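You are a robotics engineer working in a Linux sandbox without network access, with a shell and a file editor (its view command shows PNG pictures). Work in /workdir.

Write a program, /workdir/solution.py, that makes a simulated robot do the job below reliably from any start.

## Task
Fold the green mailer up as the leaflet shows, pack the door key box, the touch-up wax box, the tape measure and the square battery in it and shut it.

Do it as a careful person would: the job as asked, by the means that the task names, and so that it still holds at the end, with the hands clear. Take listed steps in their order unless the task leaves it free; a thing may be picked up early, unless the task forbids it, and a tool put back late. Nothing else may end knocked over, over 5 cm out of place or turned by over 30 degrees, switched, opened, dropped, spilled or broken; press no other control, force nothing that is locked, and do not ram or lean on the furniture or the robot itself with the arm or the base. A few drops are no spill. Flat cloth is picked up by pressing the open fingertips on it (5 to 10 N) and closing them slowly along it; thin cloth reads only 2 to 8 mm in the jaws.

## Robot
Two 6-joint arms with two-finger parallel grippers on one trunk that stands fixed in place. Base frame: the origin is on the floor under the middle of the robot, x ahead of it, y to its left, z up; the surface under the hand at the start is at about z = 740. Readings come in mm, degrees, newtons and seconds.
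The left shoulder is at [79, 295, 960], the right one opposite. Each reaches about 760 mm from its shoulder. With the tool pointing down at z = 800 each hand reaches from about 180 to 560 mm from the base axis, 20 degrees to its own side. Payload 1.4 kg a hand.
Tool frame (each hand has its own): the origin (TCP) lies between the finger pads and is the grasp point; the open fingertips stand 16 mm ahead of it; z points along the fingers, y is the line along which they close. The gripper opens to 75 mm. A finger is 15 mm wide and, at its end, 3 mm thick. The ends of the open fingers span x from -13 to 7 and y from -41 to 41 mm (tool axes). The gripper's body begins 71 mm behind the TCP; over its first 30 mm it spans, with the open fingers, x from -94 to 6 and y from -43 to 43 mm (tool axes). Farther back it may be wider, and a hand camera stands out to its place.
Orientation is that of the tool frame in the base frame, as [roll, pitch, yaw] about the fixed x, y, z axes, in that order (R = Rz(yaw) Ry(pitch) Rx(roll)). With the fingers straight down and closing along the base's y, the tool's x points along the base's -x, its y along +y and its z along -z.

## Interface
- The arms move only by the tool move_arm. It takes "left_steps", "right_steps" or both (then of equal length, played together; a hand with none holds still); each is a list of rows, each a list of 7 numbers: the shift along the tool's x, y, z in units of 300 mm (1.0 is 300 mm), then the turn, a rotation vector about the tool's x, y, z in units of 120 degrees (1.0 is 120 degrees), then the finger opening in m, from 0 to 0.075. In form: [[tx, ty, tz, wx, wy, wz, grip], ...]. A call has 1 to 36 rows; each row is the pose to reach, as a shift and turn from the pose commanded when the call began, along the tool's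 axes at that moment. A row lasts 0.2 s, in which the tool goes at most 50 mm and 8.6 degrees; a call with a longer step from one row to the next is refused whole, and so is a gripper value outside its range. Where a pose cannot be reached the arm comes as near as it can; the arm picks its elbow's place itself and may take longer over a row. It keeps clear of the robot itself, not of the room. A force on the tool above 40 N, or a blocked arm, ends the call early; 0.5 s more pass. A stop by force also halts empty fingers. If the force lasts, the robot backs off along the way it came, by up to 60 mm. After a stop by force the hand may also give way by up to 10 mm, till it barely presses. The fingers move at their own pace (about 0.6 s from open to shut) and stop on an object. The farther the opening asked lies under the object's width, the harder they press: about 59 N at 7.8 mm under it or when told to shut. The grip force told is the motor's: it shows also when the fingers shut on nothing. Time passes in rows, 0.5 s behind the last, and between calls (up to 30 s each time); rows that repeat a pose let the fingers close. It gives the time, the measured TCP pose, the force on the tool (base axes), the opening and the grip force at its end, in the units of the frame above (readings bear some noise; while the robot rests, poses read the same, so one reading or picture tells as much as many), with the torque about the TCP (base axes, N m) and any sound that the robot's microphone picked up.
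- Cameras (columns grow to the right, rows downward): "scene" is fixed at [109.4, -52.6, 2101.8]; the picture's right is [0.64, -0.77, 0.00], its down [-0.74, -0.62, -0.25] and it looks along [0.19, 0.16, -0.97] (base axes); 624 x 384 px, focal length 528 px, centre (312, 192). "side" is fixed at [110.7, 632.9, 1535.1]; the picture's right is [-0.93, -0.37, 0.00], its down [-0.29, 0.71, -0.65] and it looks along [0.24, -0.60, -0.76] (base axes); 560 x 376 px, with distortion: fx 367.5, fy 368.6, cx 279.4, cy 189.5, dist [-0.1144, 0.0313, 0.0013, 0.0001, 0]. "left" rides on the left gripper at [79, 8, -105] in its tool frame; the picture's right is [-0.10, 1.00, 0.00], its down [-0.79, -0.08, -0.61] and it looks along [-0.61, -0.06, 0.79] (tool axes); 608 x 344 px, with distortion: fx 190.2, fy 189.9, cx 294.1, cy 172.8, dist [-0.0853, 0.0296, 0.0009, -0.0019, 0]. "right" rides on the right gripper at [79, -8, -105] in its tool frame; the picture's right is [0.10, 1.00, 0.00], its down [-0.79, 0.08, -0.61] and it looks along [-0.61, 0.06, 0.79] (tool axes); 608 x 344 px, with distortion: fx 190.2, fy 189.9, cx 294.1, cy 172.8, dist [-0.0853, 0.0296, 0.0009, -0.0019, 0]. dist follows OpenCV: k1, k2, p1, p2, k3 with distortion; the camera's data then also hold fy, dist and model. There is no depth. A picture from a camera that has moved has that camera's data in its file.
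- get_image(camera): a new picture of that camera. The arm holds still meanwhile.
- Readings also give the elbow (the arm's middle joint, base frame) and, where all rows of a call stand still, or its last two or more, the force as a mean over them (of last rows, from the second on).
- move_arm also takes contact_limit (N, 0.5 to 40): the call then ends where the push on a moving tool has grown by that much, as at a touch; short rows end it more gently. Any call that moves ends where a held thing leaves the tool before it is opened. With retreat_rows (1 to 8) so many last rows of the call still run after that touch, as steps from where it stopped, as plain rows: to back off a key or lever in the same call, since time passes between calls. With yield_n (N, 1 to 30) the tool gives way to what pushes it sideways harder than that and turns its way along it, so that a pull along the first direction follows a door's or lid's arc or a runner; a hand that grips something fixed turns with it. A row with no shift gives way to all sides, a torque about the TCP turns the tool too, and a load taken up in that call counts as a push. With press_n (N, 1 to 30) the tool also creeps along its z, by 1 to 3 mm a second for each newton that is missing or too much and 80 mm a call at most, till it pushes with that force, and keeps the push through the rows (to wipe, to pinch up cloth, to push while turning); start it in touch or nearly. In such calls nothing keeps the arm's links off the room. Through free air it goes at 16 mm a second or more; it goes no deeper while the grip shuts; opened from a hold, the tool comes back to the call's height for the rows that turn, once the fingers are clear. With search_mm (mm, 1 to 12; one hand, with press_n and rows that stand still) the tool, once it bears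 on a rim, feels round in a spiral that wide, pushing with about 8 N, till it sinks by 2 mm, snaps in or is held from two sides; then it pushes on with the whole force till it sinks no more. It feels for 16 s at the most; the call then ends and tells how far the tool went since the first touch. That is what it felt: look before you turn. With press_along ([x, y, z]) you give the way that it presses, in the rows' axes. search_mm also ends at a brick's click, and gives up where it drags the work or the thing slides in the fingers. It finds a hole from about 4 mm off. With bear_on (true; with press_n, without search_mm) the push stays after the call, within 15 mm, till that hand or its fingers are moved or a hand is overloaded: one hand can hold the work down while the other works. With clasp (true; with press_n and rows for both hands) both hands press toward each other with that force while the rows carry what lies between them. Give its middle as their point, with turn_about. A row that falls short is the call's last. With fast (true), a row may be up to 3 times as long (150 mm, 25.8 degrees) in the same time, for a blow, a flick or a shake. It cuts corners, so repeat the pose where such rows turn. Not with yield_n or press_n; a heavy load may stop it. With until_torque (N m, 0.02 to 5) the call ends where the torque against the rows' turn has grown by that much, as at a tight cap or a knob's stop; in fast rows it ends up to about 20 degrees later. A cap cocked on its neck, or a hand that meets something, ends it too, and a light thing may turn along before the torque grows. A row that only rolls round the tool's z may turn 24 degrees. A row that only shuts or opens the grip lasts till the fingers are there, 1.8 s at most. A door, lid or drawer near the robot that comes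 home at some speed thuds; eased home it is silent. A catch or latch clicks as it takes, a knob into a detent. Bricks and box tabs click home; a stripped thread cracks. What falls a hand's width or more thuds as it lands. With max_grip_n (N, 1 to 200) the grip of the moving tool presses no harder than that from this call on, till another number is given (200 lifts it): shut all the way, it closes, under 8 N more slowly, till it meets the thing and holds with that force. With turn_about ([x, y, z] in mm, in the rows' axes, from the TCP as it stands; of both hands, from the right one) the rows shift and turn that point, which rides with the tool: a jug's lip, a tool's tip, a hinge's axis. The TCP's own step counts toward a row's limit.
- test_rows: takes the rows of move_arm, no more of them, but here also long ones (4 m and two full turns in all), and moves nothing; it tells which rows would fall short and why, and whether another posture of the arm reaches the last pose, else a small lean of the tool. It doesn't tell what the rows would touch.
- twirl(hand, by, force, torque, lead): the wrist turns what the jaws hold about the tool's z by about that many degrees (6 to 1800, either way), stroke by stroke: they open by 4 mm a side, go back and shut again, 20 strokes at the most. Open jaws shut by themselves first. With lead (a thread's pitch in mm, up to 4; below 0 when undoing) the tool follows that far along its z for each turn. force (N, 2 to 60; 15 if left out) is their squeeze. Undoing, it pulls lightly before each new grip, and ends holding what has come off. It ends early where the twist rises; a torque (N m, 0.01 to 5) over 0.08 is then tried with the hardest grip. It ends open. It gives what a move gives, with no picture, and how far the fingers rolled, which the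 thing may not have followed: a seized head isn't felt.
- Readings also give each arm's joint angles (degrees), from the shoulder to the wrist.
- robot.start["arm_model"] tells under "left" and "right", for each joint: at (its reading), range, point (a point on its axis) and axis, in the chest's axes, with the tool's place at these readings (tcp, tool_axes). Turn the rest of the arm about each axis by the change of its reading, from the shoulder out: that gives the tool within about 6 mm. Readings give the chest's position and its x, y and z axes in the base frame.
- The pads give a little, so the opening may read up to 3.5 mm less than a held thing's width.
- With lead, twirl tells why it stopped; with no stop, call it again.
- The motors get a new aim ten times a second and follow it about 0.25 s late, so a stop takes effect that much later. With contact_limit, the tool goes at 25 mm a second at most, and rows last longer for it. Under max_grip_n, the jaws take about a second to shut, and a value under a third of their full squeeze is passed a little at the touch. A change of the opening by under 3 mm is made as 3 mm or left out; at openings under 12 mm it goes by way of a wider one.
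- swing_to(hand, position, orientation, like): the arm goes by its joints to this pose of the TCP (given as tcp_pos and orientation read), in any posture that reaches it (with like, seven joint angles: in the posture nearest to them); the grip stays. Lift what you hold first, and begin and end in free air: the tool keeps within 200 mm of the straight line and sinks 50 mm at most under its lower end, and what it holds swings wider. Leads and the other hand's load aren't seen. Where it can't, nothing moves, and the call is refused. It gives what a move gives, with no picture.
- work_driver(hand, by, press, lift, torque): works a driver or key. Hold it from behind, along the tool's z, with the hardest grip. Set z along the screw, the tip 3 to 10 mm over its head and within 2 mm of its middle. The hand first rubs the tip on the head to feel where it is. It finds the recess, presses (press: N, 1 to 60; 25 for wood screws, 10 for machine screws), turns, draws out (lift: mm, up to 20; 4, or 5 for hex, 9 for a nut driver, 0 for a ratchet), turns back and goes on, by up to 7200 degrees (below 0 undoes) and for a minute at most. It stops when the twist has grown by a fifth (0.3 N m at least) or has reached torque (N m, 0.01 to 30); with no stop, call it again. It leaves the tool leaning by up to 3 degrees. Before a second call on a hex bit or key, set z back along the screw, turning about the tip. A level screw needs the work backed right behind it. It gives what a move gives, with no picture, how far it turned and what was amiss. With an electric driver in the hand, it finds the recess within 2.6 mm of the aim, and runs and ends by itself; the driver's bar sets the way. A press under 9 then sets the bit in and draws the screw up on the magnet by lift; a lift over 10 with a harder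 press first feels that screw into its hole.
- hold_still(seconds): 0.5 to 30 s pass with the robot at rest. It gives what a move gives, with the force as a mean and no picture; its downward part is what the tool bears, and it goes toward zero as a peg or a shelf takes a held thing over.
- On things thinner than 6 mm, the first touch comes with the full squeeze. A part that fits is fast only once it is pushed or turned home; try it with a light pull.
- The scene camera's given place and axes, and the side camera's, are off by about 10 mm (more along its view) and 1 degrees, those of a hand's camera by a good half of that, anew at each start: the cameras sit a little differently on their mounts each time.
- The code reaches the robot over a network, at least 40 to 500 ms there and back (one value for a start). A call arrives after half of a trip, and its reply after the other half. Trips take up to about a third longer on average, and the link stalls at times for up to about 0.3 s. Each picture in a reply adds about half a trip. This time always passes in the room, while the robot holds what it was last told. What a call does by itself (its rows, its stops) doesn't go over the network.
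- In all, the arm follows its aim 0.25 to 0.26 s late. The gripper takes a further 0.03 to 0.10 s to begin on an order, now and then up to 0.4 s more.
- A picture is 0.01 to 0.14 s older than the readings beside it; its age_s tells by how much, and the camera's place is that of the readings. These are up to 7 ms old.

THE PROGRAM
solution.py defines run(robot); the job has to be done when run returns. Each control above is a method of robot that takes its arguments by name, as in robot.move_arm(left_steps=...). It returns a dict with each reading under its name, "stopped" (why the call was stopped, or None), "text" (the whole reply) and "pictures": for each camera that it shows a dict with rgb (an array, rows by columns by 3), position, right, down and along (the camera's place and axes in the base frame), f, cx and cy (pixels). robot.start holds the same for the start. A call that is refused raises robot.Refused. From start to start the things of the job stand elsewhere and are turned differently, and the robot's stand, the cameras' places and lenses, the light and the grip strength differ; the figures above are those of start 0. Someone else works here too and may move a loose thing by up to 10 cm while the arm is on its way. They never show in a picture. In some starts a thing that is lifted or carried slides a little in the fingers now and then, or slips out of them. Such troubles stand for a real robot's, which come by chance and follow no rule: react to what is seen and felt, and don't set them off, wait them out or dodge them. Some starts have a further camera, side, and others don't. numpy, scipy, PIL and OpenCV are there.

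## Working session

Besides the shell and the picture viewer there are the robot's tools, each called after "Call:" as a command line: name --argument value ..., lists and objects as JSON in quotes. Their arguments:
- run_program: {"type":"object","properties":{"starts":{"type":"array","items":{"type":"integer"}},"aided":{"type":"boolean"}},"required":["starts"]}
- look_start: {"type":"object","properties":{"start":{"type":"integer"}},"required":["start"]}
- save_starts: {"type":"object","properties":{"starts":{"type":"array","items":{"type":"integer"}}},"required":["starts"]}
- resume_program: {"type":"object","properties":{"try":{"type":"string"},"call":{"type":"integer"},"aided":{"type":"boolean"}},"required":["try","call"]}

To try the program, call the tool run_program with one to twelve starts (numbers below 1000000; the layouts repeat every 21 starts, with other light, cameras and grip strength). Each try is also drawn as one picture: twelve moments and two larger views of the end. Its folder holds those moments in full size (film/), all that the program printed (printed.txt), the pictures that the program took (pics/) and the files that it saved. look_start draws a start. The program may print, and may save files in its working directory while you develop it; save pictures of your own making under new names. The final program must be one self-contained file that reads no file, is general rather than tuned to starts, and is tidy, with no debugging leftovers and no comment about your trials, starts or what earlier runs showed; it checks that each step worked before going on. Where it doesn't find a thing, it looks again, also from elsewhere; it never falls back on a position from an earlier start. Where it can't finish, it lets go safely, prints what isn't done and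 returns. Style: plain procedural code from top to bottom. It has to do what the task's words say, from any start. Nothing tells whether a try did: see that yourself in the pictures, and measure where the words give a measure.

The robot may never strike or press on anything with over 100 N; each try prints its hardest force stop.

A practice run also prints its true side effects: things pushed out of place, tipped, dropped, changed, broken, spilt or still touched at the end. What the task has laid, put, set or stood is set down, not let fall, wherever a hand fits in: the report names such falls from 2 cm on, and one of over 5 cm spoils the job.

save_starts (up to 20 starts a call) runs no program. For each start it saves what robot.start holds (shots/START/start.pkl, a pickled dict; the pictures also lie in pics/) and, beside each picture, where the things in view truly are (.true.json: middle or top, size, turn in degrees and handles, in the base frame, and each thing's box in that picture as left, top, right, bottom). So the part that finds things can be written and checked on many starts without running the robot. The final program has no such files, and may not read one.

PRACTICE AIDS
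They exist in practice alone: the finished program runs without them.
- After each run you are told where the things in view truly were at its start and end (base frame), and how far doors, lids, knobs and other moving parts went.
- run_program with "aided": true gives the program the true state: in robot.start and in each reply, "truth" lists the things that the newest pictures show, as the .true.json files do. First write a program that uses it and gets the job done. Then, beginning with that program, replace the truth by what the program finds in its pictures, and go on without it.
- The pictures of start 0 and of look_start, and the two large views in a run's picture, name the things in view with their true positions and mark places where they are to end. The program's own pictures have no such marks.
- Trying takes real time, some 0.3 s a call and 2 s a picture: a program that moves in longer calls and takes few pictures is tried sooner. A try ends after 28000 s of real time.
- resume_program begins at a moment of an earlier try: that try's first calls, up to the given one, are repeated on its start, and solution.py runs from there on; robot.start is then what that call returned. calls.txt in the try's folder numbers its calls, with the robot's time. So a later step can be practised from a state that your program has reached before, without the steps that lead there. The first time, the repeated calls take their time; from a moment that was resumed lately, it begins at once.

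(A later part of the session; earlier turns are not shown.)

Call:
run_program --starts '[105,107,110,113,118,119,120,121,122,123,124,125]'

```text
start 105: the program ran to its end; ended at 1223 s after 516 calls; force stops 0; side effects: none; picture: runs/058_start105/film.png
truly, at the start (base frame, mm): green mailer middle [306.0, 79.0, 741.0], turned -109.0 degrees; door key box middle [443.0, 371.0, 748.0], turned -135.0 degrees; green mailer inside top [310.0, 78.0, 743.0], turned -109.0 degrees; touch-up wax box middle [242.0, 336.0, 748.0], turned 58.0 degrees; tape measure middle [434.0, -235.0, 748.0], turned 77.0 degrees; square battery middle [466.0, -160.0, 748.0], turned 101.0 degrees; green mailer right wall top middle [257.0, -62.0, 741.0], turned to 0.0 degrees (shut 90.0, open 0.0); green mailer right outer wall middle [268.0, -32.0, 741.0], turned to -0.0 degrees (shut 90.0, open 0.0); green mailer right inner wall middle [247.0, -92.0, 741.0], turned to 0.0 degrees (shut 90.0, open 0.0); green mailer left inner wall middle [365.0, 251.0, 741.0], turned to 0.0 degrees (shut 90.0, open 0.0); green mailer left wall top middle [355.0, 221.0, 741.0], turned to 0.0 degrees (shut 90.0, open 0.0); green mailer right back ear middle [348.0, -50.0, 741.0], turned to 0.0 degrees (shut 90.0, open 0.0); green mailer left outer wall middle [345.0, 190.0, 741.0], turned to -0.0 degrees (shut 90.0, open 0.0); green mailer right front ear middle [193.0, 3.0, 741.0], turned to -0.0 degrees (shut 90.0, open 0.0); green mailer left front ear middle [264.0, 209.0, 741.0], turned to -0.0 degrees (shut 90.0, open 0.0); green mailer left back ear middle [419.0, 155.0, 741.0], turned to 0.0 degrees (shut 90.0, open 0.0)
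truly, at the end (base frame, mm): green mailer middle [396.0, 9.0, 741.0], turned -90.0 degrees; door key box middle [402.0, 51.0, 751.0], turned 179.0 degrees; green mailer inside top [400.0, 9.0, 743.0], turned -90.0 degrees; touch-up wax box middle [406.0, 16.0, 751.0], turned -2.0 degrees; tape measure middle [416.0, -38.0, 751.0], turned 90.0 degrees; square battery middle [378.0, -35.0, 751.0], turned -89.0 degrees; green mailer left wall top middle [396.0, 94.0, 799.0], turned to 94.2 degrees (shut 90.0, open 0.0); green mailer right wall top middle [395.0, -76.0, 799.0], turned to 92.2 degrees (shut 90.0, open 0.0); green mailer left outer wall middle [396.0, 97.0, 771.0], turned to 89.5 degrees (shut 90.0, open 0.0); green mailer right outer wall middle [395.0, -80.0, 771.0], turned to 89.5 degrees (shut 90.0, open 0.0); green mailer left lid wing middle [397.0, 86.0, 776.0], turned to 89.1 degrees (shut 90.0, open 0.0); green mailer right lid wing middle [396.0, -67.0, 776.0], turned to 92.3 degrees (shut 90.0, open 0.0); green mailer left front ear middle [366.0, 94.0, 769.0], turned to 89.5 degrees (shut 90.0, open 0.0); green mailer left inner wall middle [396.0, 90.0, 771.0], turned to 85.1 degrees (shut 90.0, open 0.0); green mailer right inner wall middle [395.0, -73.0, 771.0], turned to 87.1 degrees (shut 90.0, open 0.0); green mailer right back ear middle [425.0, -76.0, 769.0], turned to 89.5 degrees (shut 90.0, open 0.0)
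truly, parts that move: green mailer right wall top turns from 90 (shut) to 0 (open) degrees: 0 at the start, -0.1 to 97.4 on the way, 92.2 at the end; green mailer right outer wall turns from 90 (shut) to 0 (open) degrees: -0 at the start, -0 to 90.7 on the way, 89.5 at the end; green mailer right inner wall turns from 90 (shut) to 0 (open) degrees: 0 at the start, 0 to 103.5 on the way, 87.1 at the end; green mailer left inner wall turns from 90 (shut) to 0 (open) degrees: 0 at the start, 0 to 100.6 on the way, 85.1 at the end; green mailer left wall top turns from 90 (shut) to 0 (open) degrees: 0 at the start, -0.1 to 99.2 on the way, 94.2 at the end; green mailer right back ear turns from 90 (shut) to 0 (open) degrees: 0 at the start, -8.1 to 157.1 on the way, 89.5 at the end; green mailer left outer wall turns from 90 (shut) to 0 (open) degrees: -0 at the start, -0.2 to 90.5 on the way, 89.5 at the end; green mailer right front ear turns from 90 (shut) to 0 (open) degrees: -0 at the start, -5.6 to 172 on the way, 89.5 at the end
The mailer is folded, packed and shut.

start 107: the program ran to its end; ended at 1099 s after 549 calls; force stops 0; side effects: none; picture: runs/058_start107/film.png
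truly, at the start (base frame, mm): green mailer middle [460.0, 10.0, 741.0], turned -78.0 degrees; door key box middle [363.0, 311.0, 748.0], turned 59.0 degrees; green mailer inside top [464.0, 11.0, 743.0], turned -78.0 degrees; touch-up wax box middle [528.0, 296.0, 748.0], turned 35.0 degrees; tape measure middle [610.0, -193.0, 748.0], turned 87.0 degrees; square battery middle [387.0, -222.0, 748.0], turned -152.0 degrees; green mailer left front ear middle [357.0, 99.0, 741.0], turned to -0.0 degrees (shut 90.0, open 0.0); green mailer left inner wall middle [421.0, 187.0, 741.0], turned to 0.0 degrees (shut 90.0, open 0.0); green mailer left wall top middle [428.0, 156.0, 741.0], turned to 0.0 degrees (shut 90.0, open 0.0); green mailer left outer wall middle [435.0, 125.0, 741.0], turned to -0.0 degrees (shut 90.0, open 0.0); green mailer front wall middle [379.0, -8.0, 741.0], turned to 0.0 degrees (shut 90.0, open 0.0); green mailer left back ear middle [517.0, 133.0, 741.0], turned to 0.0 degrees (shut 90.0, open 0.0); green mailer back wall middle [541.0, 27.0, 741.0], turned to -0.0 degrees (shut 90.0, open 0.0); green mailer right front ear middle [403.0, -114.0, 741.0], turned to -0.0 degrees (shut 90.0, open 0.0); green mailer left lid wing middle [600.0, 140.0, 741.0], turned to 0.0 degrees (shut 90.0, open 0.0); green mailer right outer wall middle [484.0, -105.0, 741.0], turned to -0.0 degrees (shut 90.0, open 0.0)
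truly, at the end (base frame, mm): green mailer middle [374.0, 1.0, 741.0], turned -92.0 degrees; door key box middle [381.0, 47.0, 751.0], turned -5.0 degrees; green mailer inside top [378.0, 1.0, 743.0], turned -92.0 degrees; touch-up wax box middle [382.0, 7.0, 751.0], turned -2.0 degrees; tape measure middle [392.0, -45.0, 751.0], turned -2.0 degrees; square battery middle [351.0, -43.0, 751.0], turned -90.0 degrees; green mailer right wall top middle [372.0, -84.0, 799.0], turned to 93.2 degrees (shut 90.0, open 0.0); green mailer left wall top middle [376.0, 86.0, 799.0], turned to 94.4 degrees (shut 90.0, open 0.0); green mailer right outer wall middle [371.0, -88.0, 771.0], turned to 89.5 degrees (shut 90.0, open 0.0); green mailer right lid wing middle [373.0, -76.0, 776.0], turned to 88.9 degrees (shut 90.0, open 0.0); green mailer left outer wall middle [376.0, 89.0, 771.0], turned to 89.5 degrees (shut 90.0, open 0.0); green mailer right back ear middle [401.0, -85.0, 769.0], turned to 89.5 degrees (shut 90.0, open 0.0); green mailer right inner wall middle [372.0, -80.0, 771.0], turned to 86.1 degrees (shut 90.0, open 0.0); green mailer left lid wing middle [377.0, 78.0, 776.0], turned to 88.9 degrees (shut 90.0, open 0.0); green mailer right front ear middle [341.0, -83.0, 769.0], turned to 89.5 degrees (shut 90.0, open 0.0); green mailer left inner wall middle [376.0, 82.0, 770.0], turned to 84.9 degrees (shut 90.0, open 0.0)
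truly, parts that move: green mailer left front ear turns from 90 (shut) to 0 (open) degrees: -0 at the start, -3.3 to 172 on the way, 89.5 at the end; green mailer left inner wall turns from 90 (shut) to 0 (open) degrees: 0 at the start, 0 to 103.2 on the way, 84.9 at the end; green mailer left wall top turns from 90 (shut) to 0 (open) degrees: 0 at the start, 0 to 99.2 on the way, 94.4 at the end; green mailer left outer wall turns from 90 (shut) to 0 (open) degrees: -0 at the start, -1.6 to 90.5 on the way, 89.5 at the end; green mailer front wall turns from 90 (shut) to 0 (open) degrees: 0 at the start, 0 to 137.1 on the way, 89.4 at the end; green mailer left back ear turns from 90 (shut) to 0 (open) degrees: 0 at the start, -10.4 to 155.2 on the way, 89.5 at the end; green mailer back wall turns from 90 (shut) to 0 (open) degrees: -0 at the start, -0.5 to 146.1 on the way, 91.1 at the end; green mailer right front ear turns from 90 (shut) to 0 (open) degrees: -0 at the start, -3.3 to 172 on the way, 89.5 at the end
Trouble with putting the square battery aside: the square battery slipped out of the fingers.
The mailer is folded, packed and shut.

start 110: the program ran to its end; ended at 1233 s after 554 calls; force stops 0; side effects: none; picture: runs/058_start110/film.png
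truly, at the start (base frame, mm): green mailer middle [459.0, 2.0, 741.0], turned -113.0 degrees; door key box middle [462.0, 392.0, 748.0], turned -3.0 degrees; green mailer inside top [463.0, 1.0, 743.0], turned -113.0 degrees; touch-up wax box middle [582.0, 304.0, 748.0], turned 98.0 degrees; tape measure middle [521.0, -241.0, 748.0], turned -108.0 degrees; square battery middle [354.0, -264.0, 748.0], turned -130.0 degrees; green mailer right inner wall middle [389.0, -165.0, 741.0], turned to 0.0 degrees (shut 90.0, open 0.0); green mailer right wall top middle [401.0, -136.0, 741.0], turned to 0.0 degrees (shut 90.0, open 0.0); green mailer right outer wall middle [414.0, -106.0, 741.0], turned to -0.0 degrees (shut 90.0, open 0.0); green mailer right front ear middle [342.0, -66.0, 741.0], turned to -0.0 degrees (shut 90.0, open 0.0); green mailer left front ear middle [426.0, 134.0, 741.0], turned to -0.0 degrees (shut 90.0, open 0.0); green mailer front wall middle [383.0, 34.0, 741.0], turned to 0.0 degrees (shut 90.0, open 0.0); green mailer right back ear middle [492.0, -129.0, 741.0], turned to 0.0 degrees (shut 90.0, open 0.0); green mailer left outer wall middle [505.0, 111.0, 741.0], turned to -0.0 degrees (shut 90.0, open 0.0); green mailer left wall top middle [517.0, 140.0, 741.0], turned to 0.0 degrees (shut 90.0, open 0.0); green mailer right lid wing middle [573.0, -152.0, 741.0], turned to 0.0 degrees (shut 90.0, open 0.0)
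truly, at the end (base frame, mm): green mailer middle [387.0, 2.0, 741.0], turned -90.0 degrees; door key box middle [393.0, 49.0, 751.0], turned -2.0 degrees; green mailer inside top [391.0, 2.0, 743.0], turned -90.0 degrees; touch-up wax box middle [395.0, 14.0, 751.0], turned 178.0 degrees; tape measure middle [405.0, -43.0, 751.0], turned -89.0 degrees; green mailer right wall top middle [387.0, -83.0, 799.0], turned to 93.0 degrees (shut 90.0, open 0.0); green mailer left wall top middle [388.0, 87.0, 799.0], turned to 94.4 degrees (shut 90.0, open 0.0); green mailer right outer wall middle [387.0, -86.0, 771.0], turned to 89.5 degrees (shut 90.0, open 0.0); green mailer right lid wing middle [388.0, -73.0, 776.0], turned to 93.9 degrees (shut 90.0, open 0.0); green mailer left outer wall middle [388.0, 91.0, 771.0], turned to 89.5 degrees (shut 90.0, open 0.0); green mailer right inner wall middle [387.0, -79.0, 771.0], turned to 86.3 degrees (shut 90.0, open 0.0); green mailer right back ear middle [417.0, -83.0, 769.0], turned to 89.5 degrees (shut 90.0, open 0.0); green mailer right front ear middle [356.0, -83.0, 769.0], turned to 89.5 degrees (shut 90.0, open 0.0); green mailer left lid wing middle [389.0, 80.0, 776.0], turned to 88.9 degrees (shut 90.0, open 0.0); green mailer left inner wall middle [388.0, 84.0, 771.0], turned to 84.9 degrees (shut 90.0, open 0.0); green mailer left front ear middle [358.0, 88.0, 769.0], turned to 89.5 degrees (shut 90.0, open 0.0)
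truly, parts that move: green mailer right inner wall turns from 90 (shut) to 0 (open) degrees: 0 at the start, 0 to 105.1 on the way, 86.3 at the end; green mailer right wall top turns from 90 (shut) to 0 (open) degrees: 0 at the start, 0 to 98.4 on the way, 93 at the end; green mailer right outer wall turns from 90 (shut) to 0 (open) degrees: -0 at the start, -0.5 to 91 on the way, 89.5 at the end; green mailer right front ear turns from 90 (shut) to 0 (open) degrees: -0 at the start, -5.5 to 172 on the way, 89.5 at the end; green mailer left front ear turns from 90 (shut) to 0 (open) degrees: -0 at the start, -5.5 to 172 on the way, 89.5 at the end; green mailer front wall turns from 90 (shut) to 0 (open) degrees: 0 at the start, 0 to 138.6 on the way, 89.4 at the end; green mailer right back ear turns from 90 (shut) to 0 (open) degrees: 0 at the start, -1.1 to 157.9 on the way, 89.5 at the end; green mailer left outer wall turns from 90 (shut) to 0 (open) degrees: -0 at the start, -0.1 to 90.5 on the way, 89.5 at the end
The mailer is folded, packed and shut.

start 113: the program ran to its end; ended at 1069 s after 506 calls; force stops 0; side effects: none; picture: runs/058_start113/film.png
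truly, at the start (base frame, mm): green mailer middle [286.0, -30.0, 741.0], turned -112.0 degrees; door key box middle [371.0, 364.0, 748.0], turned 38.0 degrees; green mailer inside top [289.0, -32.0, 743.0], turned -112.0 degrees; touch-up wax box middle [205.0, 171.0, 748.0], turned 166.0 degrees; tape measure middle [334.0, -246.0, 748.0], turned -125.0 degrees; square battery middle [346.0, -352.0, 748.0], turned 66.0 degrees; green mailer left outer wall middle [329.0, 79.0, 741.0], turned to -0.0 degrees (shut 90.0, open 0.0); green mailer right back ear middle [322.0, -161.0, 741.0], turned to 0.0 degrees (shut 90.0, open 0.0); green mailer left wall top middle [341.0, 109.0, 741.0], turned to 0.0 degrees (shut 90.0, open 0.0); green mailer right outer wall middle [242.0, -139.0, 741.0], turned to -0.0 degrees (shut 90.0, open 0.0); green mailer left inner wall middle [353.0, 139.0, 741.0], turned to 0.0 degrees (shut 90.0, open 0.0); green mailer left front ear middle [250.0, 101.0, 741.0], turned to -0.0 degrees (shut 90.0, open 0.0); green mailer right wall top middle [231.0, -170.0, 741.0], turned to 0.0 degrees (shut 90.0, open 0.0); green mailer left back ear middle [402.0, 41.0, 741.0], turned to 0.0 degrees (shut 90.0, open 0.0); green mailer back wall middle [363.0, -61.0, 741.0], turned to -0.0 degrees (shut 90.0, open 0.0); green mailer right lid wing middle [403.0, -182.0, 741.0], turned to 0.0 degrees (shut 90.0, open 0.0)
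truly, at the end (base frame, mm): green mailer middle [376.0, 3.0, 741.0], turned -90.0 degrees; door key box middle [380.0, 48.0, 751.0], turned -4.0 degrees; green mailer inside top [380.0, 3.0, 743.0], turned -90.0 degrees; touch-up wax box middle [380.0, 6.0, 751.0], turned 179.0 degrees; tape measure middle [398.0, -44.0, 751.0], turned -88.0 degrees; green mailer right wall top middle [377.0, -82.0, 799.0], turned to 93.8 degrees (shut 90.0, open 0.0); green mailer left wall top middle [376.0, 88.0, 799.0], turned to 93.2 degrees (shut 90.0, open 0.0); green mailer right outer wall middle [377.0, -86.0, 771.0], turned to 89.5 degrees (shut 90.0, open 0.0); green mailer right lid wing middle [378.0, -75.0, 776.0], turned to 88.9 degrees (shut 90.0, open 0.0); green mailer left outer wall middle [376.0, 91.0, 771.0], turned to 89.5 degrees (shut 90.0, open 0.0); green mailer right back ear middle [406.0, -82.0, 769.0], turned to 89.5 degrees (shut 90.0, open 0.0); green mailer right inner wall middle [377.0, -79.0, 771.0], turned to 85.5 degrees (shut 90.0, open 0.0); green mailer left lid wing middle [377.0, 80.0, 776.0], turned to 88.9 degrees (shut 90.0, open 0.0); green mailer left back ear middle [406.0, 88.0, 769.0], turned to 89.5 degrees (shut 90.0, open 0.0); green mailer left inner wall middle [376.0, 84.0, 771.0], turned to 86.1 degrees (shut 90.0, open 0.0); green mailer left front ear middle [345.0, 88.0, 769.0], turned to 89.5 degrees (shut 90.0, open 0.0)
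truly, parts that move: green mailer left outer wall turns from 90 (shut) to 0 (open) degrees: -0 at the start, -0.1 to 90.5 on the way, 89.5 at the end; green mailer right back ear turns from 90 (shut) to 0 (open) degrees: 0 at the start, -7.9 to 155.1 on the way, 89.5 at the end; green mailer left wall top turns from 90 (shut) to 0 (open) degrees: 0 at the start, 0 to 99.2 on the way, 93.2 at the end; green mailer right outer wall turns from 90 (shut) to 0 (open) degrees: -0 at the start, -0 to 90.5 on the way, 89.5 at the end; green mailer left inner wall turns from 90 (shut) to 0 (open) degrees: 0 at the start, 0 to 100.9 on the way, 86.1 at the end; green mailer left front ear turns from 90 (shut) to 0 (open) degrees: -0 at the start, -4.2 to 172 on the way, 89.5 at the end; green mailer right wall top turns from 90 (shut) to 0 (open) degrees: 0 at the start, -0.1 to 94.7 on the way, 93.8 at the end; green mailer left back ear turns from 90 (shut) to 0 (open) degrees: 0 at the start, -19.3 to 155.6 on the way, 89.5 at the end
The mailer is folded, packed and shut.

start 118: the program ran to its end; ended at 1102 s after 538 calls; force stops 0; side effects: none; picture: runs/058_start118/film.png
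truly, at the start (base frame, mm): green mailer middle [422.0, -1.0, 741.0], turned -81.0 degrees; door key box middle [590.0, 307.0, 748.0], turned 7.0 degrees; green mailer inside top [426.0, -1.0, 743.0], turned -81.0 degrees; touch-up wax box middle [395.0, 419.0, 748.0], turned -72.0 degrees; tape measure middle [575.0, -184.0, 748.0], turned 52.0 degrees; square battery middle [389.0, -312.0, 748.0], turned 158.0 degrees; green mailer left front ear middle [325.0, 94.0, 741.0], turned to -0.0 degrees (shut 90.0, open 0.0); green mailer left inner wall middle [395.0, 178.0, 741.0], turned to 0.0 degrees (shut 90.0, open 0.0); green mailer left wall top middle [400.0, 147.0, 741.0], turned to 0.0 degrees (shut 90.0, open 0.0); green mailer left outer wall middle [405.0, 115.0, 741.0], turned to -0.0 degrees (shut 90.0, open 0.0); green mailer front wall middle [341.0, -14.0, 741.0], turned to 0.0 degrees (shut 90.0, open 0.0); green mailer left back ear middle [487.0, 118.0, 741.0], turned to 0.0 degrees (shut 90.0, open 0.0); green mailer back wall middle [505.0, 11.0, 741.0], turned to -0.0 degrees (shut 90.0, open 0.0); green mailer left lid wing middle [571.0, 121.0, 741.0], turned to 0.0 degrees (shut 90.0, open 0.0); green mailer right front ear middle [358.0, -121.0, 741.0], turned to -0.0 degrees (shut 90.0, open 0.0); green mailer right inner wall middle [450.0, -181.0, 741.0], turned to 0.0 degrees (shut 90.0, open 0.0)
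truly, at the end (base frame, mm): green mailer middle [386.0, 0.0, 741.0], turned -91.0 degrees; door key box middle [390.0, 46.0, 751.0], turned -3.0 degrees; green mailer inside top [390.0, 0.0, 743.0], turned -91.0 degrees; touch-up wax box middle [390.0, 4.0, 751.0], turned 177.0 degrees; tape measure middle [405.0, -46.0, 751.0], turned 88.0 degrees; square battery middle [367.0, -46.0, 751.0], turned -91.0 degrees; green mailer right wall top middle [384.0, -85.0, 799.0], turned to 93.0 degrees (shut 90.0, open 0.0); green mailer left wall top middle [387.0, 85.0, 799.0], turned to 94.2 degrees (shut 90.0, open 0.0); green mailer left outer wall middle [387.0, 89.0, 771.0], turned to 89.5 degrees (shut 90.0, open 0.0); green mailer right outer wall middle [384.0, -88.0, 771.0], turned to 89.5 degrees (shut 90.0, open 0.0); green mailer right lid wing middle [385.0, -77.0, 776.0], turned to 88.9 degrees (shut 90.0, open 0.0); green mailer left lid wing middle [388.0, 77.0, 776.0], turned to 90.8 degrees (shut 90.0, open 0.0); green mailer right inner wall middle [384.0, -81.0, 771.0], turned to 86.3 degrees (shut 90.0, open 0.0); green mailer left inner wall middle [387.0, 82.0, 771.0], turned to 85.1 degrees (shut 90.0, open 0.0); green mailer right back ear middle [414.0, -85.0, 769.0], turned to 89.5 degrees (shut 90.0, open 0.0); green mailer left front ear middle [357.0, 86.0, 769.0], turned to 89.5 degrees (shut 90.0, open 0.0)
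truly, parts that move: green mailer left front ear turns from 90 (shut) to 0 (open) degrees: -0 at the start, -3.7 to 172 on the way, 89.5 at the end; green mailer left inner wall turns from 90 (shut) to 0 (open) degrees: 0 at the start, -0.1 to 100.6 on the way, 85.1 at the end; green mailer left wall top turns from 90 (shut) to 0 (open) degrees: 0 at the start, 0 to 98.6 on the way, 94.2 at the end; green mailer left outer wall turns from 90 (shut) to 0 (open) degrees: -0 at the start, -0 to 90.5 on the way, 89.5 at the end; green mailer front wall turns from 90 (shut) to 0 (open) degrees: 0 at the start, 0 to 137.4 on the way, 89.4 at the end; green mailer left back ear turns from 90 (shut) to 0 (open) degrees: 0 at the start, -9.4 to 155.1 on the way, 89.5 at the end; green mailer back wall turns from 90 (shut) to 0 (open) degrees: -0 at the start, -0.1 to 145.5 on the way, 91.1 at the end; green mailer left lid wing turns from 90 (shut) to 0 (open) degrees: 0 at the start, 0 to 162.4 on the way, 90.8 at the end
The mailer is folded, packed and shut.

start 119: the program ran to its end; ended at 1016 s after 494 calls; force stops 0; side effects: none; picture: runs/058_start119/film.png
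truly, at the start (base frame, mm): green mailer middle [372.0, -69.0, 741.0], turned -37.0 degrees; door key box middle [304.0, 406.0, 748.0], turned 119.0 degrees; green mailer inside top [374.0, -66.0, 743.0], turned -37.0 degrees; touch-up wax box middle [393.0, 282.0, 748.0], turned 103.0 degrees; tape measure middle [393.0, -274.0, 748.0], turned 43.0 degrees; square battery middle [248.0, -255.0, 748.0], turned -36.0 degrees; green mailer front wall middle [322.0, -135.0, 741.0], turned to 0.0 degrees (shut 90.0, open 0.0); green mailer left front ear middle [236.0, -69.0, 741.0], turned to -0.0 degrees (shut 90.0, open 0.0); green mailer left lid wing middle [393.0, 122.0, 741.0], turned to 0.0 degrees (shut 90.0, open 0.0); green mailer left back ear middle [334.0, 61.0, 741.0], turned to 0.0 degrees (shut 90.0, open 0.0); green mailer right front ear middle [409.0, -200.0, 741.0], turned to -0.0 degrees (shut 90.0, open 0.0); green mailer left inner wall middle [227.0, 40.0, 741.0], turned to 0.0 degrees (shut 90.0, open 0.0); green mailer left outer wall middle [278.0, 2.0, 741.0], turned to -0.0 degrees (shut 90.0, open 0.0); green mailer left wall top middle [252.0, 21.0, 741.0], turned to 0.0 degrees (shut 90.0, open 0.0); green mailer right outer wall middle [465.0, -140.0, 741.0], turned to -0.0 degrees (shut 90.0, open 0.0); green mailer back wall middle [422.0, -3.0, 741.0], turned to -0.0 degrees (shut 90.0, open 0.0)
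truly, at the end (base frame, mm): green mailer middle [389.0, -10.0, 741.0], turned -93.0 degrees; door key box middle [391.0, 33.0, 751.0], turned 175.0 degrees; green mailer inside top [393.0, -10.0, 743.0], turned -93.0 degrees; touch-up wax box middle [393.0, -5.0, 751.0], turned 175.0 degrees; tape measure middle [407.0, -59.0, 751.0], turned 176.0 degrees; square battery middle [365.0, -57.0, 751.0], turned 88.0 degrees; green mailer left wall top middle [394.0, 75.0, 799.0], turned to 94.4 degrees (shut 90.0, open 0.0); green mailer right wall top middle [385.0, -95.0, 799.0], turned to 93.3 degrees (shut 90.0, open 0.0); green mailer left outer wall middle [394.0, 78.0, 771.0], turned to 89.5 degrees (shut 90.0, open 0.0); green mailer right outer wall middle [385.0, -99.0, 771.0], turned to 89.5 degrees (shut 90.0, open 0.0); green mailer left lid wing middle [394.0, 66.0, 776.0], turned to 92.0 degrees (shut 90.0, open 0.0); green mailer left inner wall middle [393.0, 71.0, 771.0], turned to 84.9 degrees (shut 90.0, open 0.0); green mailer right lid wing middle [386.0, -87.0, 776.0], turned to 88.9 degrees (shut 90.0, open 0.0); green mailer left front ear middle [363.0, 76.0, 769.0], turned to 89.5 degrees (shut 90.0, open 0.0); green mailer left back ear middle [423.0, 73.0, 769.0], turned to 89.5 degrees (shut 90.0, open 0.0); green mailer right inner wall middle [385.0, -91.0, 771.0], turned to 86.0 degrees (shut 90.0, open 0.0)
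truly, parts that move: green mailer front wall turns from 90 (shut) to 0 (open) degrees: 0 at the start, 0 to 138.4 on the way, 89.4 at the end; green mailer left front ear turns from 90 (shut) to 0 (open) degrees: -0 at the start, -5.1 to 172 on the way, 89.5 at the end; green mailer left lid wing turns from 90 (shut) to 0 (open) degrees: 0 at the start, -1.4 to 164.8 on the way, 92 at the end; green mailer left back ear turns from 90 (shut) to 0 (open) degrees: 0 at the start, -9 to 157.8 on the way, 89.5 at the end; green mailer right front ear turns from 90 (shut) to 0 (open) degrees: -0 at the start, -5.1 to 172 on the way, 89.5 at the end; green mailer left inner wall turns from 90 (shut) to 0 (open) degrees: 0 at the start, 0 to 99.5 on the way, 84.9 at the end; green mailer left outer wall turns from 90 (shut) to 0 (open) degrees: -0 at the start, -0 to 90.6 on the way, 89.5 at the end; green mailer left wall top turns from 90 (shut) to 0 (open) degrees: 0 at the start, -0.1 to 98.4 on the way, 94.4 at the end
The mailer is folded, packed and shut.

start 120: the program ran to its end; ended at 1252 s after 561 calls; force stops 0; side effects: none; picture: runs/058_start120/film.png
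truly, at the start (base frame, mm): green mailer middle [437.0, 38.0, 741.0], turned -119.0 degrees; door key box middle [387.0, 284.0, 748.0], turned 113.0 degrees; green mailer inside top [441.0, 36.0, 743.0], turned -119.0 degrees; touch-up wax box middle [643.0, 134.0, 748.0], turned -82.0 degrees; tape measure middle [571.0, -327.0, 748.0], turned 122.0 degrees; square battery middle [428.0, -313.0, 748.0], turned -113.0 degrees; green mailer right inner wall middle [350.0, -122.0, 741.0], turned to 0.0 degrees (shut 90.0, open 0.0); green mailer right wall top middle [366.0, -94.0, 741.0], turned to 0.0 degrees (shut 90.0, open 0.0); green mailer right outer wall middle [381.0, -65.0, 741.0], turned to -0.0 degrees (shut 90.0, open 0.0); green mailer right front ear middle [314.0, -18.0, 741.0], turned to -0.0 degrees (shut 90.0, open 0.0); green mailer right back ear middle [457.0, -96.0, 741.0], turned to 0.0 degrees (shut 90.0, open 0.0); green mailer front wall middle [365.0, 78.0, 741.0], turned to 0.0 degrees (shut 90.0, open 0.0); green mailer left front ear middle [417.0, 172.0, 741.0], turned to -0.0 degrees (shut 90.0, open 0.0); green mailer right lid wing middle [535.0, -127.0, 741.0], turned to 0.0 degrees (shut 90.0, open 0.0); green mailer back wall middle [510.0, -2.0, 741.0], turned to -0.0 degrees (shut 90.0, open 0.0); green mailer left outer wall middle [493.0, 141.0, 741.0], turned to -0.0 degrees (shut 90.0, open 0.0)
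truly, at the end (base frame, mm): green mailer middle [385.0, 3.0, 741.0], turned -91.0 degrees; door key box middle [388.0, 46.0, 751.0], turned 177.0 degrees; green mailer inside top [389.0, 3.0, 743.0], turned -91.0 degrees; touch-up wax box middle [392.0, 8.0, 751.0], turned -2.0 degrees; tape measure middle [408.0, -45.0, 751.0], turned 87.0 degrees; green mailer right wall top middle [383.0, -82.0, 799.0], turned to 93.0 degrees (shut 90.0, open 0.0); green mailer left wall top middle [387.0, 88.0, 799.0], turned to 93.1 degrees (shut 90.0, open 0.0); green mailer right outer wall middle [383.0, -86.0, 771.0], turned to 89.5 degrees (shut 90.0, open 0.0); green mailer left outer wall middle [387.0, 91.0, 771.0], turned to 89.5 degrees (shut 90.0, open 0.0); green mailer right lid wing middle [384.0, -74.0, 776.0], turned to 92.0 degrees (shut 90.0, open 0.0); green mailer left lid wing middle [387.0, 80.0, 776.0], turned to 88.9 degrees (shut 90.0, open 0.0); green mailer right back ear middle [413.0, -83.0, 769.0], turned to 89.5 degrees (shut 90.0, open 0.0); green mailer right inner wall middle [383.0, -79.0, 771.0], turned to 86.3 degrees (shut 90.0, open 0.0); green mailer left inner wall middle [387.0, 84.0, 771.0], turned to 86.1 degrees (shut 90.0, open 0.0); green mailer right front ear middle [352.0, -82.0, 769.0], turned to 89.5 degrees (shut 90.0, open 0.0); green mailer left front ear middle [356.0, 89.0, 769.0], turned to 89.5 degrees (shut 90.0, open 0.0)
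truly, parts that move: green mailer right inner wall turns from 90 (shut) to 0 (open) degrees: 0 at the start, -0.1 to 104.4 on the way, 86.3 at the end; green mailer right wall top turns from 90 (shut) to 0 (open) degrees: 0 at the start, -0.1 to 97.8 on the way, 93 at the end; green mailer right outer wall turns from 90 (shut) to 0 (open) degrees: -0 at the start, -0.2 to 90.7 on the way, 89.5 at the end; green mailer right front ear turns from 90 (shut) to 0 (open) degrees: -0 at the start, -5.5 to 172 on the way, 89.5 at the end; green mailer right back ear turns from 90 (shut) to 0 (open) degrees: 0 at the start, -8.9 to 157 on the way, 89.5 at the end; green mailer front wall turns from 90 (shut) to 0 (open) degrees: 0 at the start, 0 to 138.6 on the way, 89.3 at the end; green mailer left front ear turns from 90 (shut) to 0 (open) degrees: -0 at the start, -5.5 to 172 on the way, 89.5 at the end; green mailer right lid wing turns from 90 (shut) to 0 (open) degrees: 0 at the start, 0 to 164 on the way, 92 at the end
Trouble with packing the door key box: the door key box is no longer where it was.
The mailer is folded, packed and shut.

start 121: the program ran to its end; ended at 1093 s after 506 calls; force stops 0; side effects: none; picture: runs/058_start121/film.png
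truly, at the start (base frame, mm): green mailer middle [402.0, 68.0, 741.0], turned -73.0 degrees; door key box middle [483.0, 395.0, 748.0], turned 10.0 degrees; green mailer inside top [406.0, 69.0, 743.0], turned -73.0 degrees; touch-up wax box middle [351.0, 350.0, 748.0], turned -82.0 degrees; tape measure middle [345.0, -231.0, 748.0], turned -127.0 degrees; square battery middle [559.0, -150.0, 748.0], turned 26.0 degrees; green mailer right front ear middle [356.0, -60.0, 741.0], turned to -0.0 degrees (shut 90.0, open 0.0); green mailer right wall top middle [446.0, -76.0, 741.0], turned to 0.0 degrees (shut 90.0, open 0.0); green mailer right outer wall middle [437.0, -45.0, 741.0], turned to -0.0 degrees (shut 90.0, open 0.0); green mailer right inner wall middle [455.0, -106.0, 741.0], turned to 0.0 degrees (shut 90.0, open 0.0); green mailer front wall middle [323.0, 44.0, 741.0], turned to 0.0 degrees (shut 90.0, open 0.0); green mailer left inner wall middle [350.0, 241.0, 741.0], turned to 0.0 degrees (shut 90.0, open 0.0); green mailer left wall top middle [359.0, 211.0, 741.0], turned to 0.0 degrees (shut 90.0, open 0.0); green mailer left outer wall middle [368.0, 180.0, 741.0], turned to -0.0 degrees (shut 90.0, open 0.0); green mailer left front ear middle [293.0, 148.0, 741.0], turned to -0.0 degrees (shut 90.0, open 0.0); green mailer left back ear middle [449.0, 195.0, 741.0], turned to 0.0 degrees (shut 90.0, open 0.0)
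truly, at the end (base frame, mm): green mailer middle [396.0, 8.0, 741.0], turned -90.0 degrees; door key box middle [402.0, 54.0, 751.0], turned -1.0 degrees; green mailer inside top [400.0, 8.0, 743.0], turned -90.0 degrees; touch-up wax box middle [401.0, 10.0, 751.0], turned 179.0 degrees; tape measure middle [417.0, -40.0, 751.0], turned 1.0 degrees; square battery middle [377.0, -38.0, 751.0], turned 90.0 degrees; green mailer right wall top middle [396.0, -77.0, 799.0], turned to 92.2 degrees (shut 90.0, open 0.0); green mailer left wall top middle [396.0, 94.0, 799.0], turned to 92.9 degrees (shut 90.0, open 0.0); green mailer right outer wall middle [395.0, -80.0, 771.0], turned to 89.5 degrees (shut 90.0, open 0.0); green mailer left outer wall middle [396.0, 97.0, 771.0], turned to 89.5 degrees (shut 90.0, open 0.0); green mailer right lid wing middle [396.0, -69.0, 776.0], turned to 88.9 degrees (shut 90.0, open 0.0); green mailer left lid wing middle [397.0, 85.0, 776.0], turned to 92.4 degrees (shut 90.0, open 0.0); green mailer right inner wall middle [396.0, -73.0, 771.0], turned to 87.1 degrees (shut 90.0, open 0.0); green mailer left inner wall middle [396.0, 90.0, 771.0], turned to 86.4 degrees (shut 90.0, open 0.0); green mailer right back ear middle [425.0, -77.0, 769.0], turned to 89.5 degrees (shut 90.0, open 0.0); green mailer left front ear middle [366.0, 94.0, 769.0], turned to 89.5 degrees (shut 90.0, open 0.0)
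truly, parts that move: green mailer right front ear turns from 90 (shut) to 0 (open) degrees: -0 at the start, -3.6 to 172 on the way, 89.5 at the end; green mailer right wall top turns from 90 (shut) to 0 (open) degrees: 0 at the start, 0 to 98.2 on the way, 92.2 at the end; green mailer right outer wall turns from 90 (shut) to 0 (open) degrees: -0 at the start, -0.2 to 90.7 on the way, 89.5 at the end; green mailer right inner wall turns from 90 (shut) to 0 (open) degrees: 0 at the start, 0 to 103.5 on the way, 87.1 at the end; green mailer front wall turns from 90 (shut) to 0 (open) degrees: 0 at the start, 0 to 137.4 on the way, 89.2 at the end; green mailer left inner wall turns from 90 (shut) to 0 (open) degrees: 0 at the start, 0 to 104.6 on the way, 86.4 at the end; green mailer left wall top turns from 90 (shut) to 0 (open) degrees: 0 at the start, -0.1 to 98.7 on the way, 92.9 at the end; green mailer left outer wall turns from 90 (shut) to 0 (open) degrees: -0 at the start, -0 to 90.5 on the way, 89.5 at the end
The mailer is folded, packed and shut.

start 122: the program ran to its end; ended at 1044 s after 515 calls; force stops 0; side effects: none; picture: runs/058_start122/film.png
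truly, at the start (base frame, mm): green mailer middle [426.0, 62.0, 741.0], turned 111.0 degrees; door key box middle [343.0, 474.0, 748.0], turned 165.0 degrees; green mailer inside top [422.0, 61.0, 743.0], turned 111.0 degrees; touch-up wax box middle [275.0, 203.0, 748.0], turned -168.0 degrees; tape measure middle [331.0, -240.0, 748.0], turned -97.0 degrees; square battery middle [376.0, -145.0, 748.0], turned 112.0 degrees; green mailer left lid wing middle [306.0, -88.0, 741.0], turned to 0.0 degrees (shut 90.0, open 0.0); green mailer left back ear middle [388.0, -68.0, 741.0], turned to 0.0 degrees (shut 90.0, open 0.0); green mailer lid middle [272.0, 4.0, 741.0], turned to -0.0 degrees (shut 90.0, open 0.0); green mailer back wall middle [348.0, 33.0, 741.0], turned to -0.0 degrees (shut 90.0, open 0.0); green mailer tuck flap middle [199.0, -23.0, 741.0], turned to -0.0 degrees (shut 90.0, open 0.0); green mailer left outer wall middle [467.0, -47.0, 741.0], turned to -0.0 degrees (shut 90.0, open 0.0); green mailer right inner wall middle [362.0, 232.0, 741.0], turned to 0.0 degrees (shut 90.0, open 0.0); green mailer left wall top middle [479.0, -78.0, 741.0], turned to 0.0 degrees (shut 90.0, open 0.0); green mailer right wall top middle [373.0, 203.0, 741.0], turned to 0.0 degrees (shut 90.0, open 0.0); green mailer left inner wall middle [490.0, -107.0, 741.0], turned to 0.0 degrees (shut 90.0, open 0.0)
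truly, at the end (base frame, mm): green mailer middle [395.0, -4.0, 741.0], turned -92.0 degrees; door key box middle [400.0, 39.0, 751.0], turned 177.0 degrees; green mailer inside top [399.0, -4.0, 743.0], turned -92.0 degrees; touch-up wax box middle [400.0, -1.0, 751.0], turned 177.0 degrees; tape measure middle [417.0, -52.0, 751.0], turned 178.0 degrees; square battery middle [376.0, -51.0, 751.0], turned -91.0 degrees; green mailer right wall top middle [392.0, -89.0, 799.0], turned to 93.9 degrees (shut 90.0, open 0.0); green mailer left wall top middle [398.0, 82.0, 799.0], turned to 93.3 degrees (shut 90.0, open 0.0); green mailer right outer wall middle [392.0, -92.0, 771.0], turned to 89.5 degrees (shut 90.0, open 0.0); green mailer right lid wing middle [393.0, -81.0, 776.0], turned to 89.4 degrees (shut 90.0, open 0.0); green mailer right back ear middle [422.0, -90.0, 769.0], turned to 89.5 degrees (shut 90.0, open 0.0); green mailer right inner wall middle [392.0, -85.0, 771.0], turned to 85.3 degrees (shut 90.0, open 0.0); green mailer right front ear middle [362.0, -88.0, 769.0], turned to 89.5 degrees (shut 90.0, open 0.0); green mailer left outer wall middle [398.0, 85.0, 771.0], turned to 89.5 degrees (shut 90.0, open 0.0); green mailer left lid wing middle [399.0, 74.0, 776.0], turned to 88.9 degrees (shut 90.0, open 0.0); green mailer left front ear middle [368.0, 83.0, 769.0], turned to 89.5 degrees (shut 90.0, open 0.0)
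truly, parts that move: green mailer left lid wing turns from 90 (shut) to 0 (open) degrees: 0 at the start, 0 to 152.5 on the way, 88.9 at the end; green mailer left back ear turns from 90 (shut) to 0 (open) degrees: 0 at the start, -20.3 to 154.8 on the way, 89.5 at the end; green mailer lid turns from 90 (shut) to 0 (open) degrees: -0 at the start, -12.1 to 91.4 on the way, 91.3 at the end; green mailer back wall turns from 90 (shut) to 0 (open) degrees: -0 at the start, -0.1 to 145 on the way, 91.1 at the end; green mailer tuck flap turns from 90 (shut) to 0 (open) degrees: -0 at the start, -0 to 140.1 on the way, 88.3 at the end; green mailer left outer wall turns from 90 (shut) to 0 (open) degrees: -0 at the start, -0 to 90.5 on the way, 89.5 at the end; green mailer right inner wall turns from 90 (shut) to 0 (open) degrees: 0 at the start, -0.1 to 104.4 on the way, 85.3 at the end; green mailer left wall top turns from 90 (shut) to 0 (open) degrees: 0 at the start, 0 to 99.1 on the way, 93.3 at the end
The mailer is folded, packed and shut.

start 123: the program ran to its end; ended at 1076 s after 488 calls; force stops 0; side effects: none; picture: runs/058_start123/film.png
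truly, at the start (base frame, mm): green mailer middle [458.0, 133.0, 741.0], turned -134.0 degrees; door key box middle [373.0, 310.0, 748.0], turned 110.0 degrees; green mailer inside top [460.0, 130.0, 743.0], turned -134.0 degrees; touch-up wax box middle [575.0, 430.0, 748.0], turned 70.0 degrees; tape measure middle [408.0, -279.0, 748.0], turned 90.0 degrees; square battery middle [654.0, -223.0, 748.0], turned 89.0 degrees; green mailer right inner wall middle [331.0, 3.0, 741.0], turned to 0.0 degrees (shut 90.0, open 0.0); green mailer right front ear middle [323.0, 112.0, 741.0], turned to -0.0 degrees (shut 90.0, open 0.0); green mailer right wall top middle [353.0, 26.0, 741.0], turned to 0.0 degrees (shut 90.0, open 0.0); green mailer front wall middle [398.0, 191.0, 741.0], turned to 0.0 degrees (shut 90.0, open 0.0); green mailer right outer wall middle [376.0, 49.0, 741.0], turned to -0.0 degrees (shut 90.0, open 0.0); green mailer right back ear middle [441.0, -2.0, 741.0], turned to 0.0 degrees (shut 90.0, open 0.0); green mailer left front ear middle [475.0, 268.0, 741.0], turned to -0.0 degrees (shut 90.0, open 0.0); green mailer right lid wing middle [508.0, -52.0, 741.0], turned to 0.0 degrees (shut 90.0, open 0.0); green mailer back wall middle [517.0, 75.0, 741.0], turned to -0.0 degrees (shut 90.0, open 0.0); green mailer left outer wall middle [539.0, 218.0, 741.0], turned to -0.0 degrees (shut 90.0, open 0.0)
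truly, at the end (base frame, mm): green mailer middle [387.0, -2.0, 741.0], turned -91.0 degrees; door key box middle [392.0, 43.0, 751.0], turned 176.0 degrees; green mailer inside top [391.0, -2.0, 743.0], turned -91.0 degrees; touch-up wax box middle [393.0, 4.0, 751.0], turned -4.0 degrees; tape measure middle [407.0, -49.0, 751.0], turned -180.0 degrees; square battery middle [364.0, -46.0, 751.0], turned 89.0 degrees; green mailer right wall top middle [385.0, -87.0, 799.0], turned to 93.1 degrees (shut 90.0, open 0.0); green mailer left wall top middle [389.0, 83.0, 799.0], turned to 93.5 degrees (shut 90.0, open 0.0); green mailer right outer wall middle [385.0, -90.0, 771.0], turned to 89.5 degrees (shut 90.0, open 0.0); green mailer left outer wall middle [389.0, 87.0, 771.0], turned to 89.5 degrees (shut 90.0, open 0.0); green mailer right lid wing middle [386.0, -79.0, 776.0], turned to 88.9 degrees (shut 90.0, open 0.0); green mailer left lid wing middle [390.0, 75.0, 776.0], turned to 90.5 degrees (shut 90.0, open 0.0); green mailer right inner wall middle [385.0, -83.0, 771.0], turned to 86.2 degrees (shut 90.0, open 0.0); green mailer right back ear middle [415.0, -88.0, 769.0], turned to 89.5 degrees (shut 90.0, open 0.0); green mailer left inner wall middle [389.0, 79.0, 771.0], turned to 85.7 degrees (shut 90.0, open 0.0); green mailer right front ear middle [354.0, -86.0, 769.0], turned to 89.5 degrees (shut 90.0, open 0.0)
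truly, parts that move: green mailer right inner wall turns from 90 (shut) to 0 (open) degrees: 0 at the start, 0 to 108.4 on the way, 86.2 at the end; green mailer right front ear turns from 90 (shut) to 0 (open) degrees: -0 at the start, -5 to 172 on the way, 89.5 at the end; green mailer right wall top turns from 90 (shut) to 0 (open) degrees: 0 at the start, 0 to 98.1 on the way, 93.1 at the end; green mailer front wall turns from 90 (shut) to 0 (open) degrees: 0 at the start, 0 to 138.3 on the way, 89.4 at the end; green mailer right outer wall turns from 90 (shut) to 0 (open) degrees: -0 at the start, -0.1 to 90.6 on the way, 89.5 at the end; green mailer right back ear turns from 90 (shut) to 0 (open) degrees: 0 at the start, -9.3 to 154.8 on the way, 89.5 at the end; green mailer left front ear turns from 90 (shut) to 0 (open) degrees: -0 at the start, -5 to 172 on the way, 89.5 at the end; green mailer right lid wing turns from 90 (shut) to 0 (open) degrees: 0 at the start, 0 to 153.3 on the way, 88.9 at the end
The mailer is folded, packed and shut.

start 124: the program ran to its end; ended at 1079 s after 504 calls; force stops 0; side effects: none; picture: runs/058_start124/film.png
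truly, at the start (base frame, mm): green mailer middle [430.0, -11.0, 741.0], turned 31.0 degrees; door key box middle [458.0, 314.0, 748.0], turned -109.0 degrees; green mailer inside top [428.0, -7.0, 743.0], turned 31.0 degrees; touch-up wax box middle [365.0, 317.0, 748.0], turned -28.0 degrees; tape measure middle [425.0, -243.0, 748.0], turned -143.0 degrees; square battery middle [504.0, -155.0, 748.0], turned -123.0 degrees; green mailer right lid wing middle [428.0, 181.0, 741.0], turned to 0.0 degrees (shut 90.0, open 0.0); green mailer lid middle [344.0, 129.0, 741.0], turned to -0.0 degrees (shut 90.0, open 0.0); green mailer tuck flap middle [304.0, 196.0, 741.0], turned to -0.0 degrees (shut 90.0, open 0.0); green mailer right back ear middle [480.0, 116.0, 741.0], turned to 0.0 degrees (shut 90.0, open 0.0); green mailer back wall middle [387.0, 60.0, 741.0], turned to -0.0 degrees (shut 90.0, open 0.0); green mailer left inner wall middle [275.0, -106.0, 741.0], turned to 0.0 degrees (shut 90.0, open 0.0); green mailer left wall top middle [302.0, -89.0, 741.0], turned to 0.0 degrees (shut 90.0, open 0.0); green mailer left outer wall middle [330.0, -72.0, 741.0], turned to -0.0 degrees (shut 90.0, open 0.0); green mailer left back ear middle [295.0, 2.0, 741.0], turned to 0.0 degrees (shut 90.0, open 0.0); green mailer left lid wing middle [260.0, 79.0, 741.0], turned to 0.0 degrees (shut 90.0, open 0.0)
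truly, at the end (base frame, mm): green mailer middle [382.0, -4.0, 741.0], turned -90.0 degrees; door key box middle [387.0, 40.0, 751.0], turned 174.0 degrees; touch-up wax box middle [390.0, 3.0, 751.0], turned -3.0 degrees; tape measure middle [404.0, -51.0, 751.0], turned -88.0 degrees; square battery middle [364.0, -49.0, 751.0], turned -88.0 degrees; green mailer right wall top middle [383.0, -89.0, 799.0], turned to 93.1 degrees (shut 90.0, open 0.0); green mailer left wall top middle [381.0, 81.0, 799.0], turned to 94.0 degrees (shut 90.0, open 0.0); green mailer right outer wall middle [383.0, -92.0, 771.0], turned to 89.5 degrees (shut 90.0, open 0.0); green mailer right lid wing middle [383.0, -81.0, 776.0], turned to 88.9 degrees (shut 90.0, open 0.0); green mailer right inner wall middle [383.0, -85.0, 771.0], turned to 86.2 degrees (shut 90.0, open 0.0); green mailer right back ear middle [412.0, -89.0, 769.0], turned to 89.5 degrees (shut 90.0, open 0.0); green mailer right front ear middle [352.0, -89.0, 769.0], turned to 89.5 degrees (shut 90.0, open 0.0); green mailer left outer wall middle [381.0, 85.0, 771.0], turned to 89.5 degrees (shut 90.0, open 0.0); green mailer left lid wing middle [382.0, 74.0, 776.0], turned to 88.9 degrees (shut 90.0, open 0.0); green mailer left inner wall middle [381.0, 78.0, 771.0], turned to 85.2 degrees (shut 90.0, open 0.0); green mailer left back ear middle [411.0, 81.0, 769.0], turned to 89.5 degrees (shut 90.0, open 0.0)
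truly, parts that move: green mailer right lid wing turns from 90 (shut) to 0 (open) degrees: 0 at the start, -0.8 to 157.9 on the way, 88.9 at the end; green mailer lid turns from 90 (shut) to 0 (open) degrees: -0 at the start, -12.6 to 91.4 on the way, 91.4 at the end; green mailer tuck flap turns from 90 (shut) to 0 (open) degrees: -0 at the start, -0 to 136.5 on the way, 88.1 at the end; green mailer right back ear turns from 90 (shut) to 0 (open) degrees: 0 at the start, -23.2 to 155.6 on the way, 89.5 at the end; green mailer back wall turns from 90 (shut) to 0 (open) degrees: -0 at the start, -0.2 to 146.1 on the way, 91.1 at the end; green mailer left inner wall turns from 90 (shut) to 0 (open) degrees: 0 at the start, 0 to 108.5 on the way, 85.2 at the end; green mailer left wall top turns from 90 (shut) to 0 (open) degrees: 0 at the start, 0 to 99.2 on the way, 94 at the end; green mailer left outer wall turns from 90 (shut) to 0 (open) degrees: -0 at the start, -0 to 90.5 on the way, 89.5 at the end
The mailer is folded, packed and shut.

start 125: the program ran to its end; ended at 1153 s after 531 calls; force stops 0; side effects: none; picture: runs/058_start125/film.png
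truly, at the start (base frame, mm): green mailer middle [321.0, 58.0, 741.0], turned 23.0 degrees; door key box middle [461.0, 366.0, 748.0], turned 31.0 degrees; green mailer inside top [320.0, 62.0, 743.0], turned 23.0 degrees; touch-up wax box middle [230.0, 424.0, 748.0], turned -126.0 degrees; tape measure middle [523.0, -140.0, 748.0], turned -144.0 degrees; square battery middle [187.0, -117.0, 748.0], turned 64.0 degrees; green mailer right lid wing middle [349.0, 248.0, 741.0], turned to 0.0 degrees (shut 90.0, open 0.0); green mailer lid middle [258.0, 210.0, 741.0], turned to -0.0 degrees (shut 90.0, open 0.0); green mailer right back ear middle [391.0, 175.0, 741.0], turned to 0.0 degrees (shut 90.0, open 0.0); green mailer tuck flap middle [229.0, 282.0, 741.0], turned to -0.0 degrees (shut 90.0, open 0.0); green mailer back wall middle [290.0, 135.0, 741.0], turned to -0.0 degrees (shut 90.0, open 0.0); green mailer left front ear middle [252.0, -59.0, 741.0], turned to -0.0 degrees (shut 90.0, open 0.0); green mailer left outer wall middle [213.0, 13.0, 741.0], turned to -0.0 degrees (shut 90.0, open 0.0); green mailer front wall middle [353.0, -18.0, 741.0], turned to 0.0 degrees (shut 90.0, open 0.0); green mailer left wall top middle [183.0, 1.0, 741.0], turned to -0.0 degrees (shut 90.0, open 0.0); green mailer left lid wing middle [168.0, 173.0, 741.0], turned to 0.0 degrees (shut 90.0, open 0.0)
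truly, at the end (base frame, mm): green mailer middle [394.0, -5.0, 741.0], turned -92.0 degrees; tape measure middle [410.0, -53.0, 751.0], turned -89.0 degrees; square battery middle [372.0, -53.0, 751.0], turned -89.0 degrees; green mailer right wall top middle [390.0, -90.0, 799.0], turned to 92.0 degrees (shut 90.0, open 0.0); green mailer left wall top middle [398.0, 80.0, 799.0], turned to 93.0 degrees (shut 90.0, open 0.0); green mailer right outer wall middle [390.0, -94.0, 771.0], turned to 89.5 degrees (shut 90.0, open 0.0); green mailer right lid wing middle [392.0, -82.0, 776.0], turned to 90.2 degrees (shut 90.0, open 0.0); green mailer right inner wall middle [391.0, -86.0, 771.0], turned to 87.3 degrees (shut 90.0, open 0.0); green mailer left outer wall middle [398.0, 83.0, 771.0], turned to 89.5 degrees (shut 90.0, open 0.0); green mailer right back ear middle [420.0, -91.0, 769.0], turned to 89.5 degrees (shut 90.0, open 0.0); green mailer right front ear middle [360.0, -89.0, 769.0], turned to 89.5 degrees (shut 90.0, open 0.0); green mailer left lid wing middle [398.0, 71.0, 776.0], turned to 91.5 degrees (shut 90.0, open 0.0); green mailer left front ear middle [367.0, 81.0, 769.0], turned to 89.5 degrees (shut 90.0, open 0.0); green mailer left inner wall middle [397.0, 76.0, 771.0], turned to 86.3 degrees (shut 90.0, open 0.0); green mailer left back ear middle [427.0, 79.0, 769.0], turned to 89.5 degrees (shut 90.0, open 0.0); green mailer lid middle [395.0, -5.0, 797.0], turned to 91.4 degrees (shut 90.0, open 0.0)
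truly, parts that move: green mailer right lid wing turns from 90 (shut) to 0 (open) degrees: 0 at the start, 0 to 161.5 on the way, 90.2 at the end; green mailer lid turns from 90 (shut) to 0 (open) degrees: -0 at the start, -11.9 to 91.5 on the way, 91.4 at the end; green mailer right back ear turns from 90 (shut) to 0 (open) degrees: 0 at the start, -21.2 to 155.6 on the way, 89.5 at the end; green mailer tuck flap turns from 90 (shut) to 0 (open) degrees: -0 at the start, -0.4 to 132.5 on the way, 88.2 at the end; green mailer back wall turns from 90 (shut) to 0 (open) degrees: -0 at the start, -0.1 to 145.4 on the way, 91.1 at the end; green mailer left front ear turns from 90 (shut) to 0 (open) degrees: -0 at the start, -3.9 to 172 on the way, 89.5 at the end; green mailer left outer wall turns from 90 (shut) to 0 (open) degrees: -0 at the start, -0 to 90.6 on the way, 89.5 at the end; green mailer front wall turns from 90 (shut) to 0 (open) degrees: 0 at the start, 0 to 137.6 on the way, 89.4 at the end
Trouble with packing the square battery: the square battery slipped out of the fingers.
Trouble with packing the square battery: stopped in row 1 (right hand): the held thing left the tool; the commanded pose is now the measured one.
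The mailer is folded, packed and shut.
```

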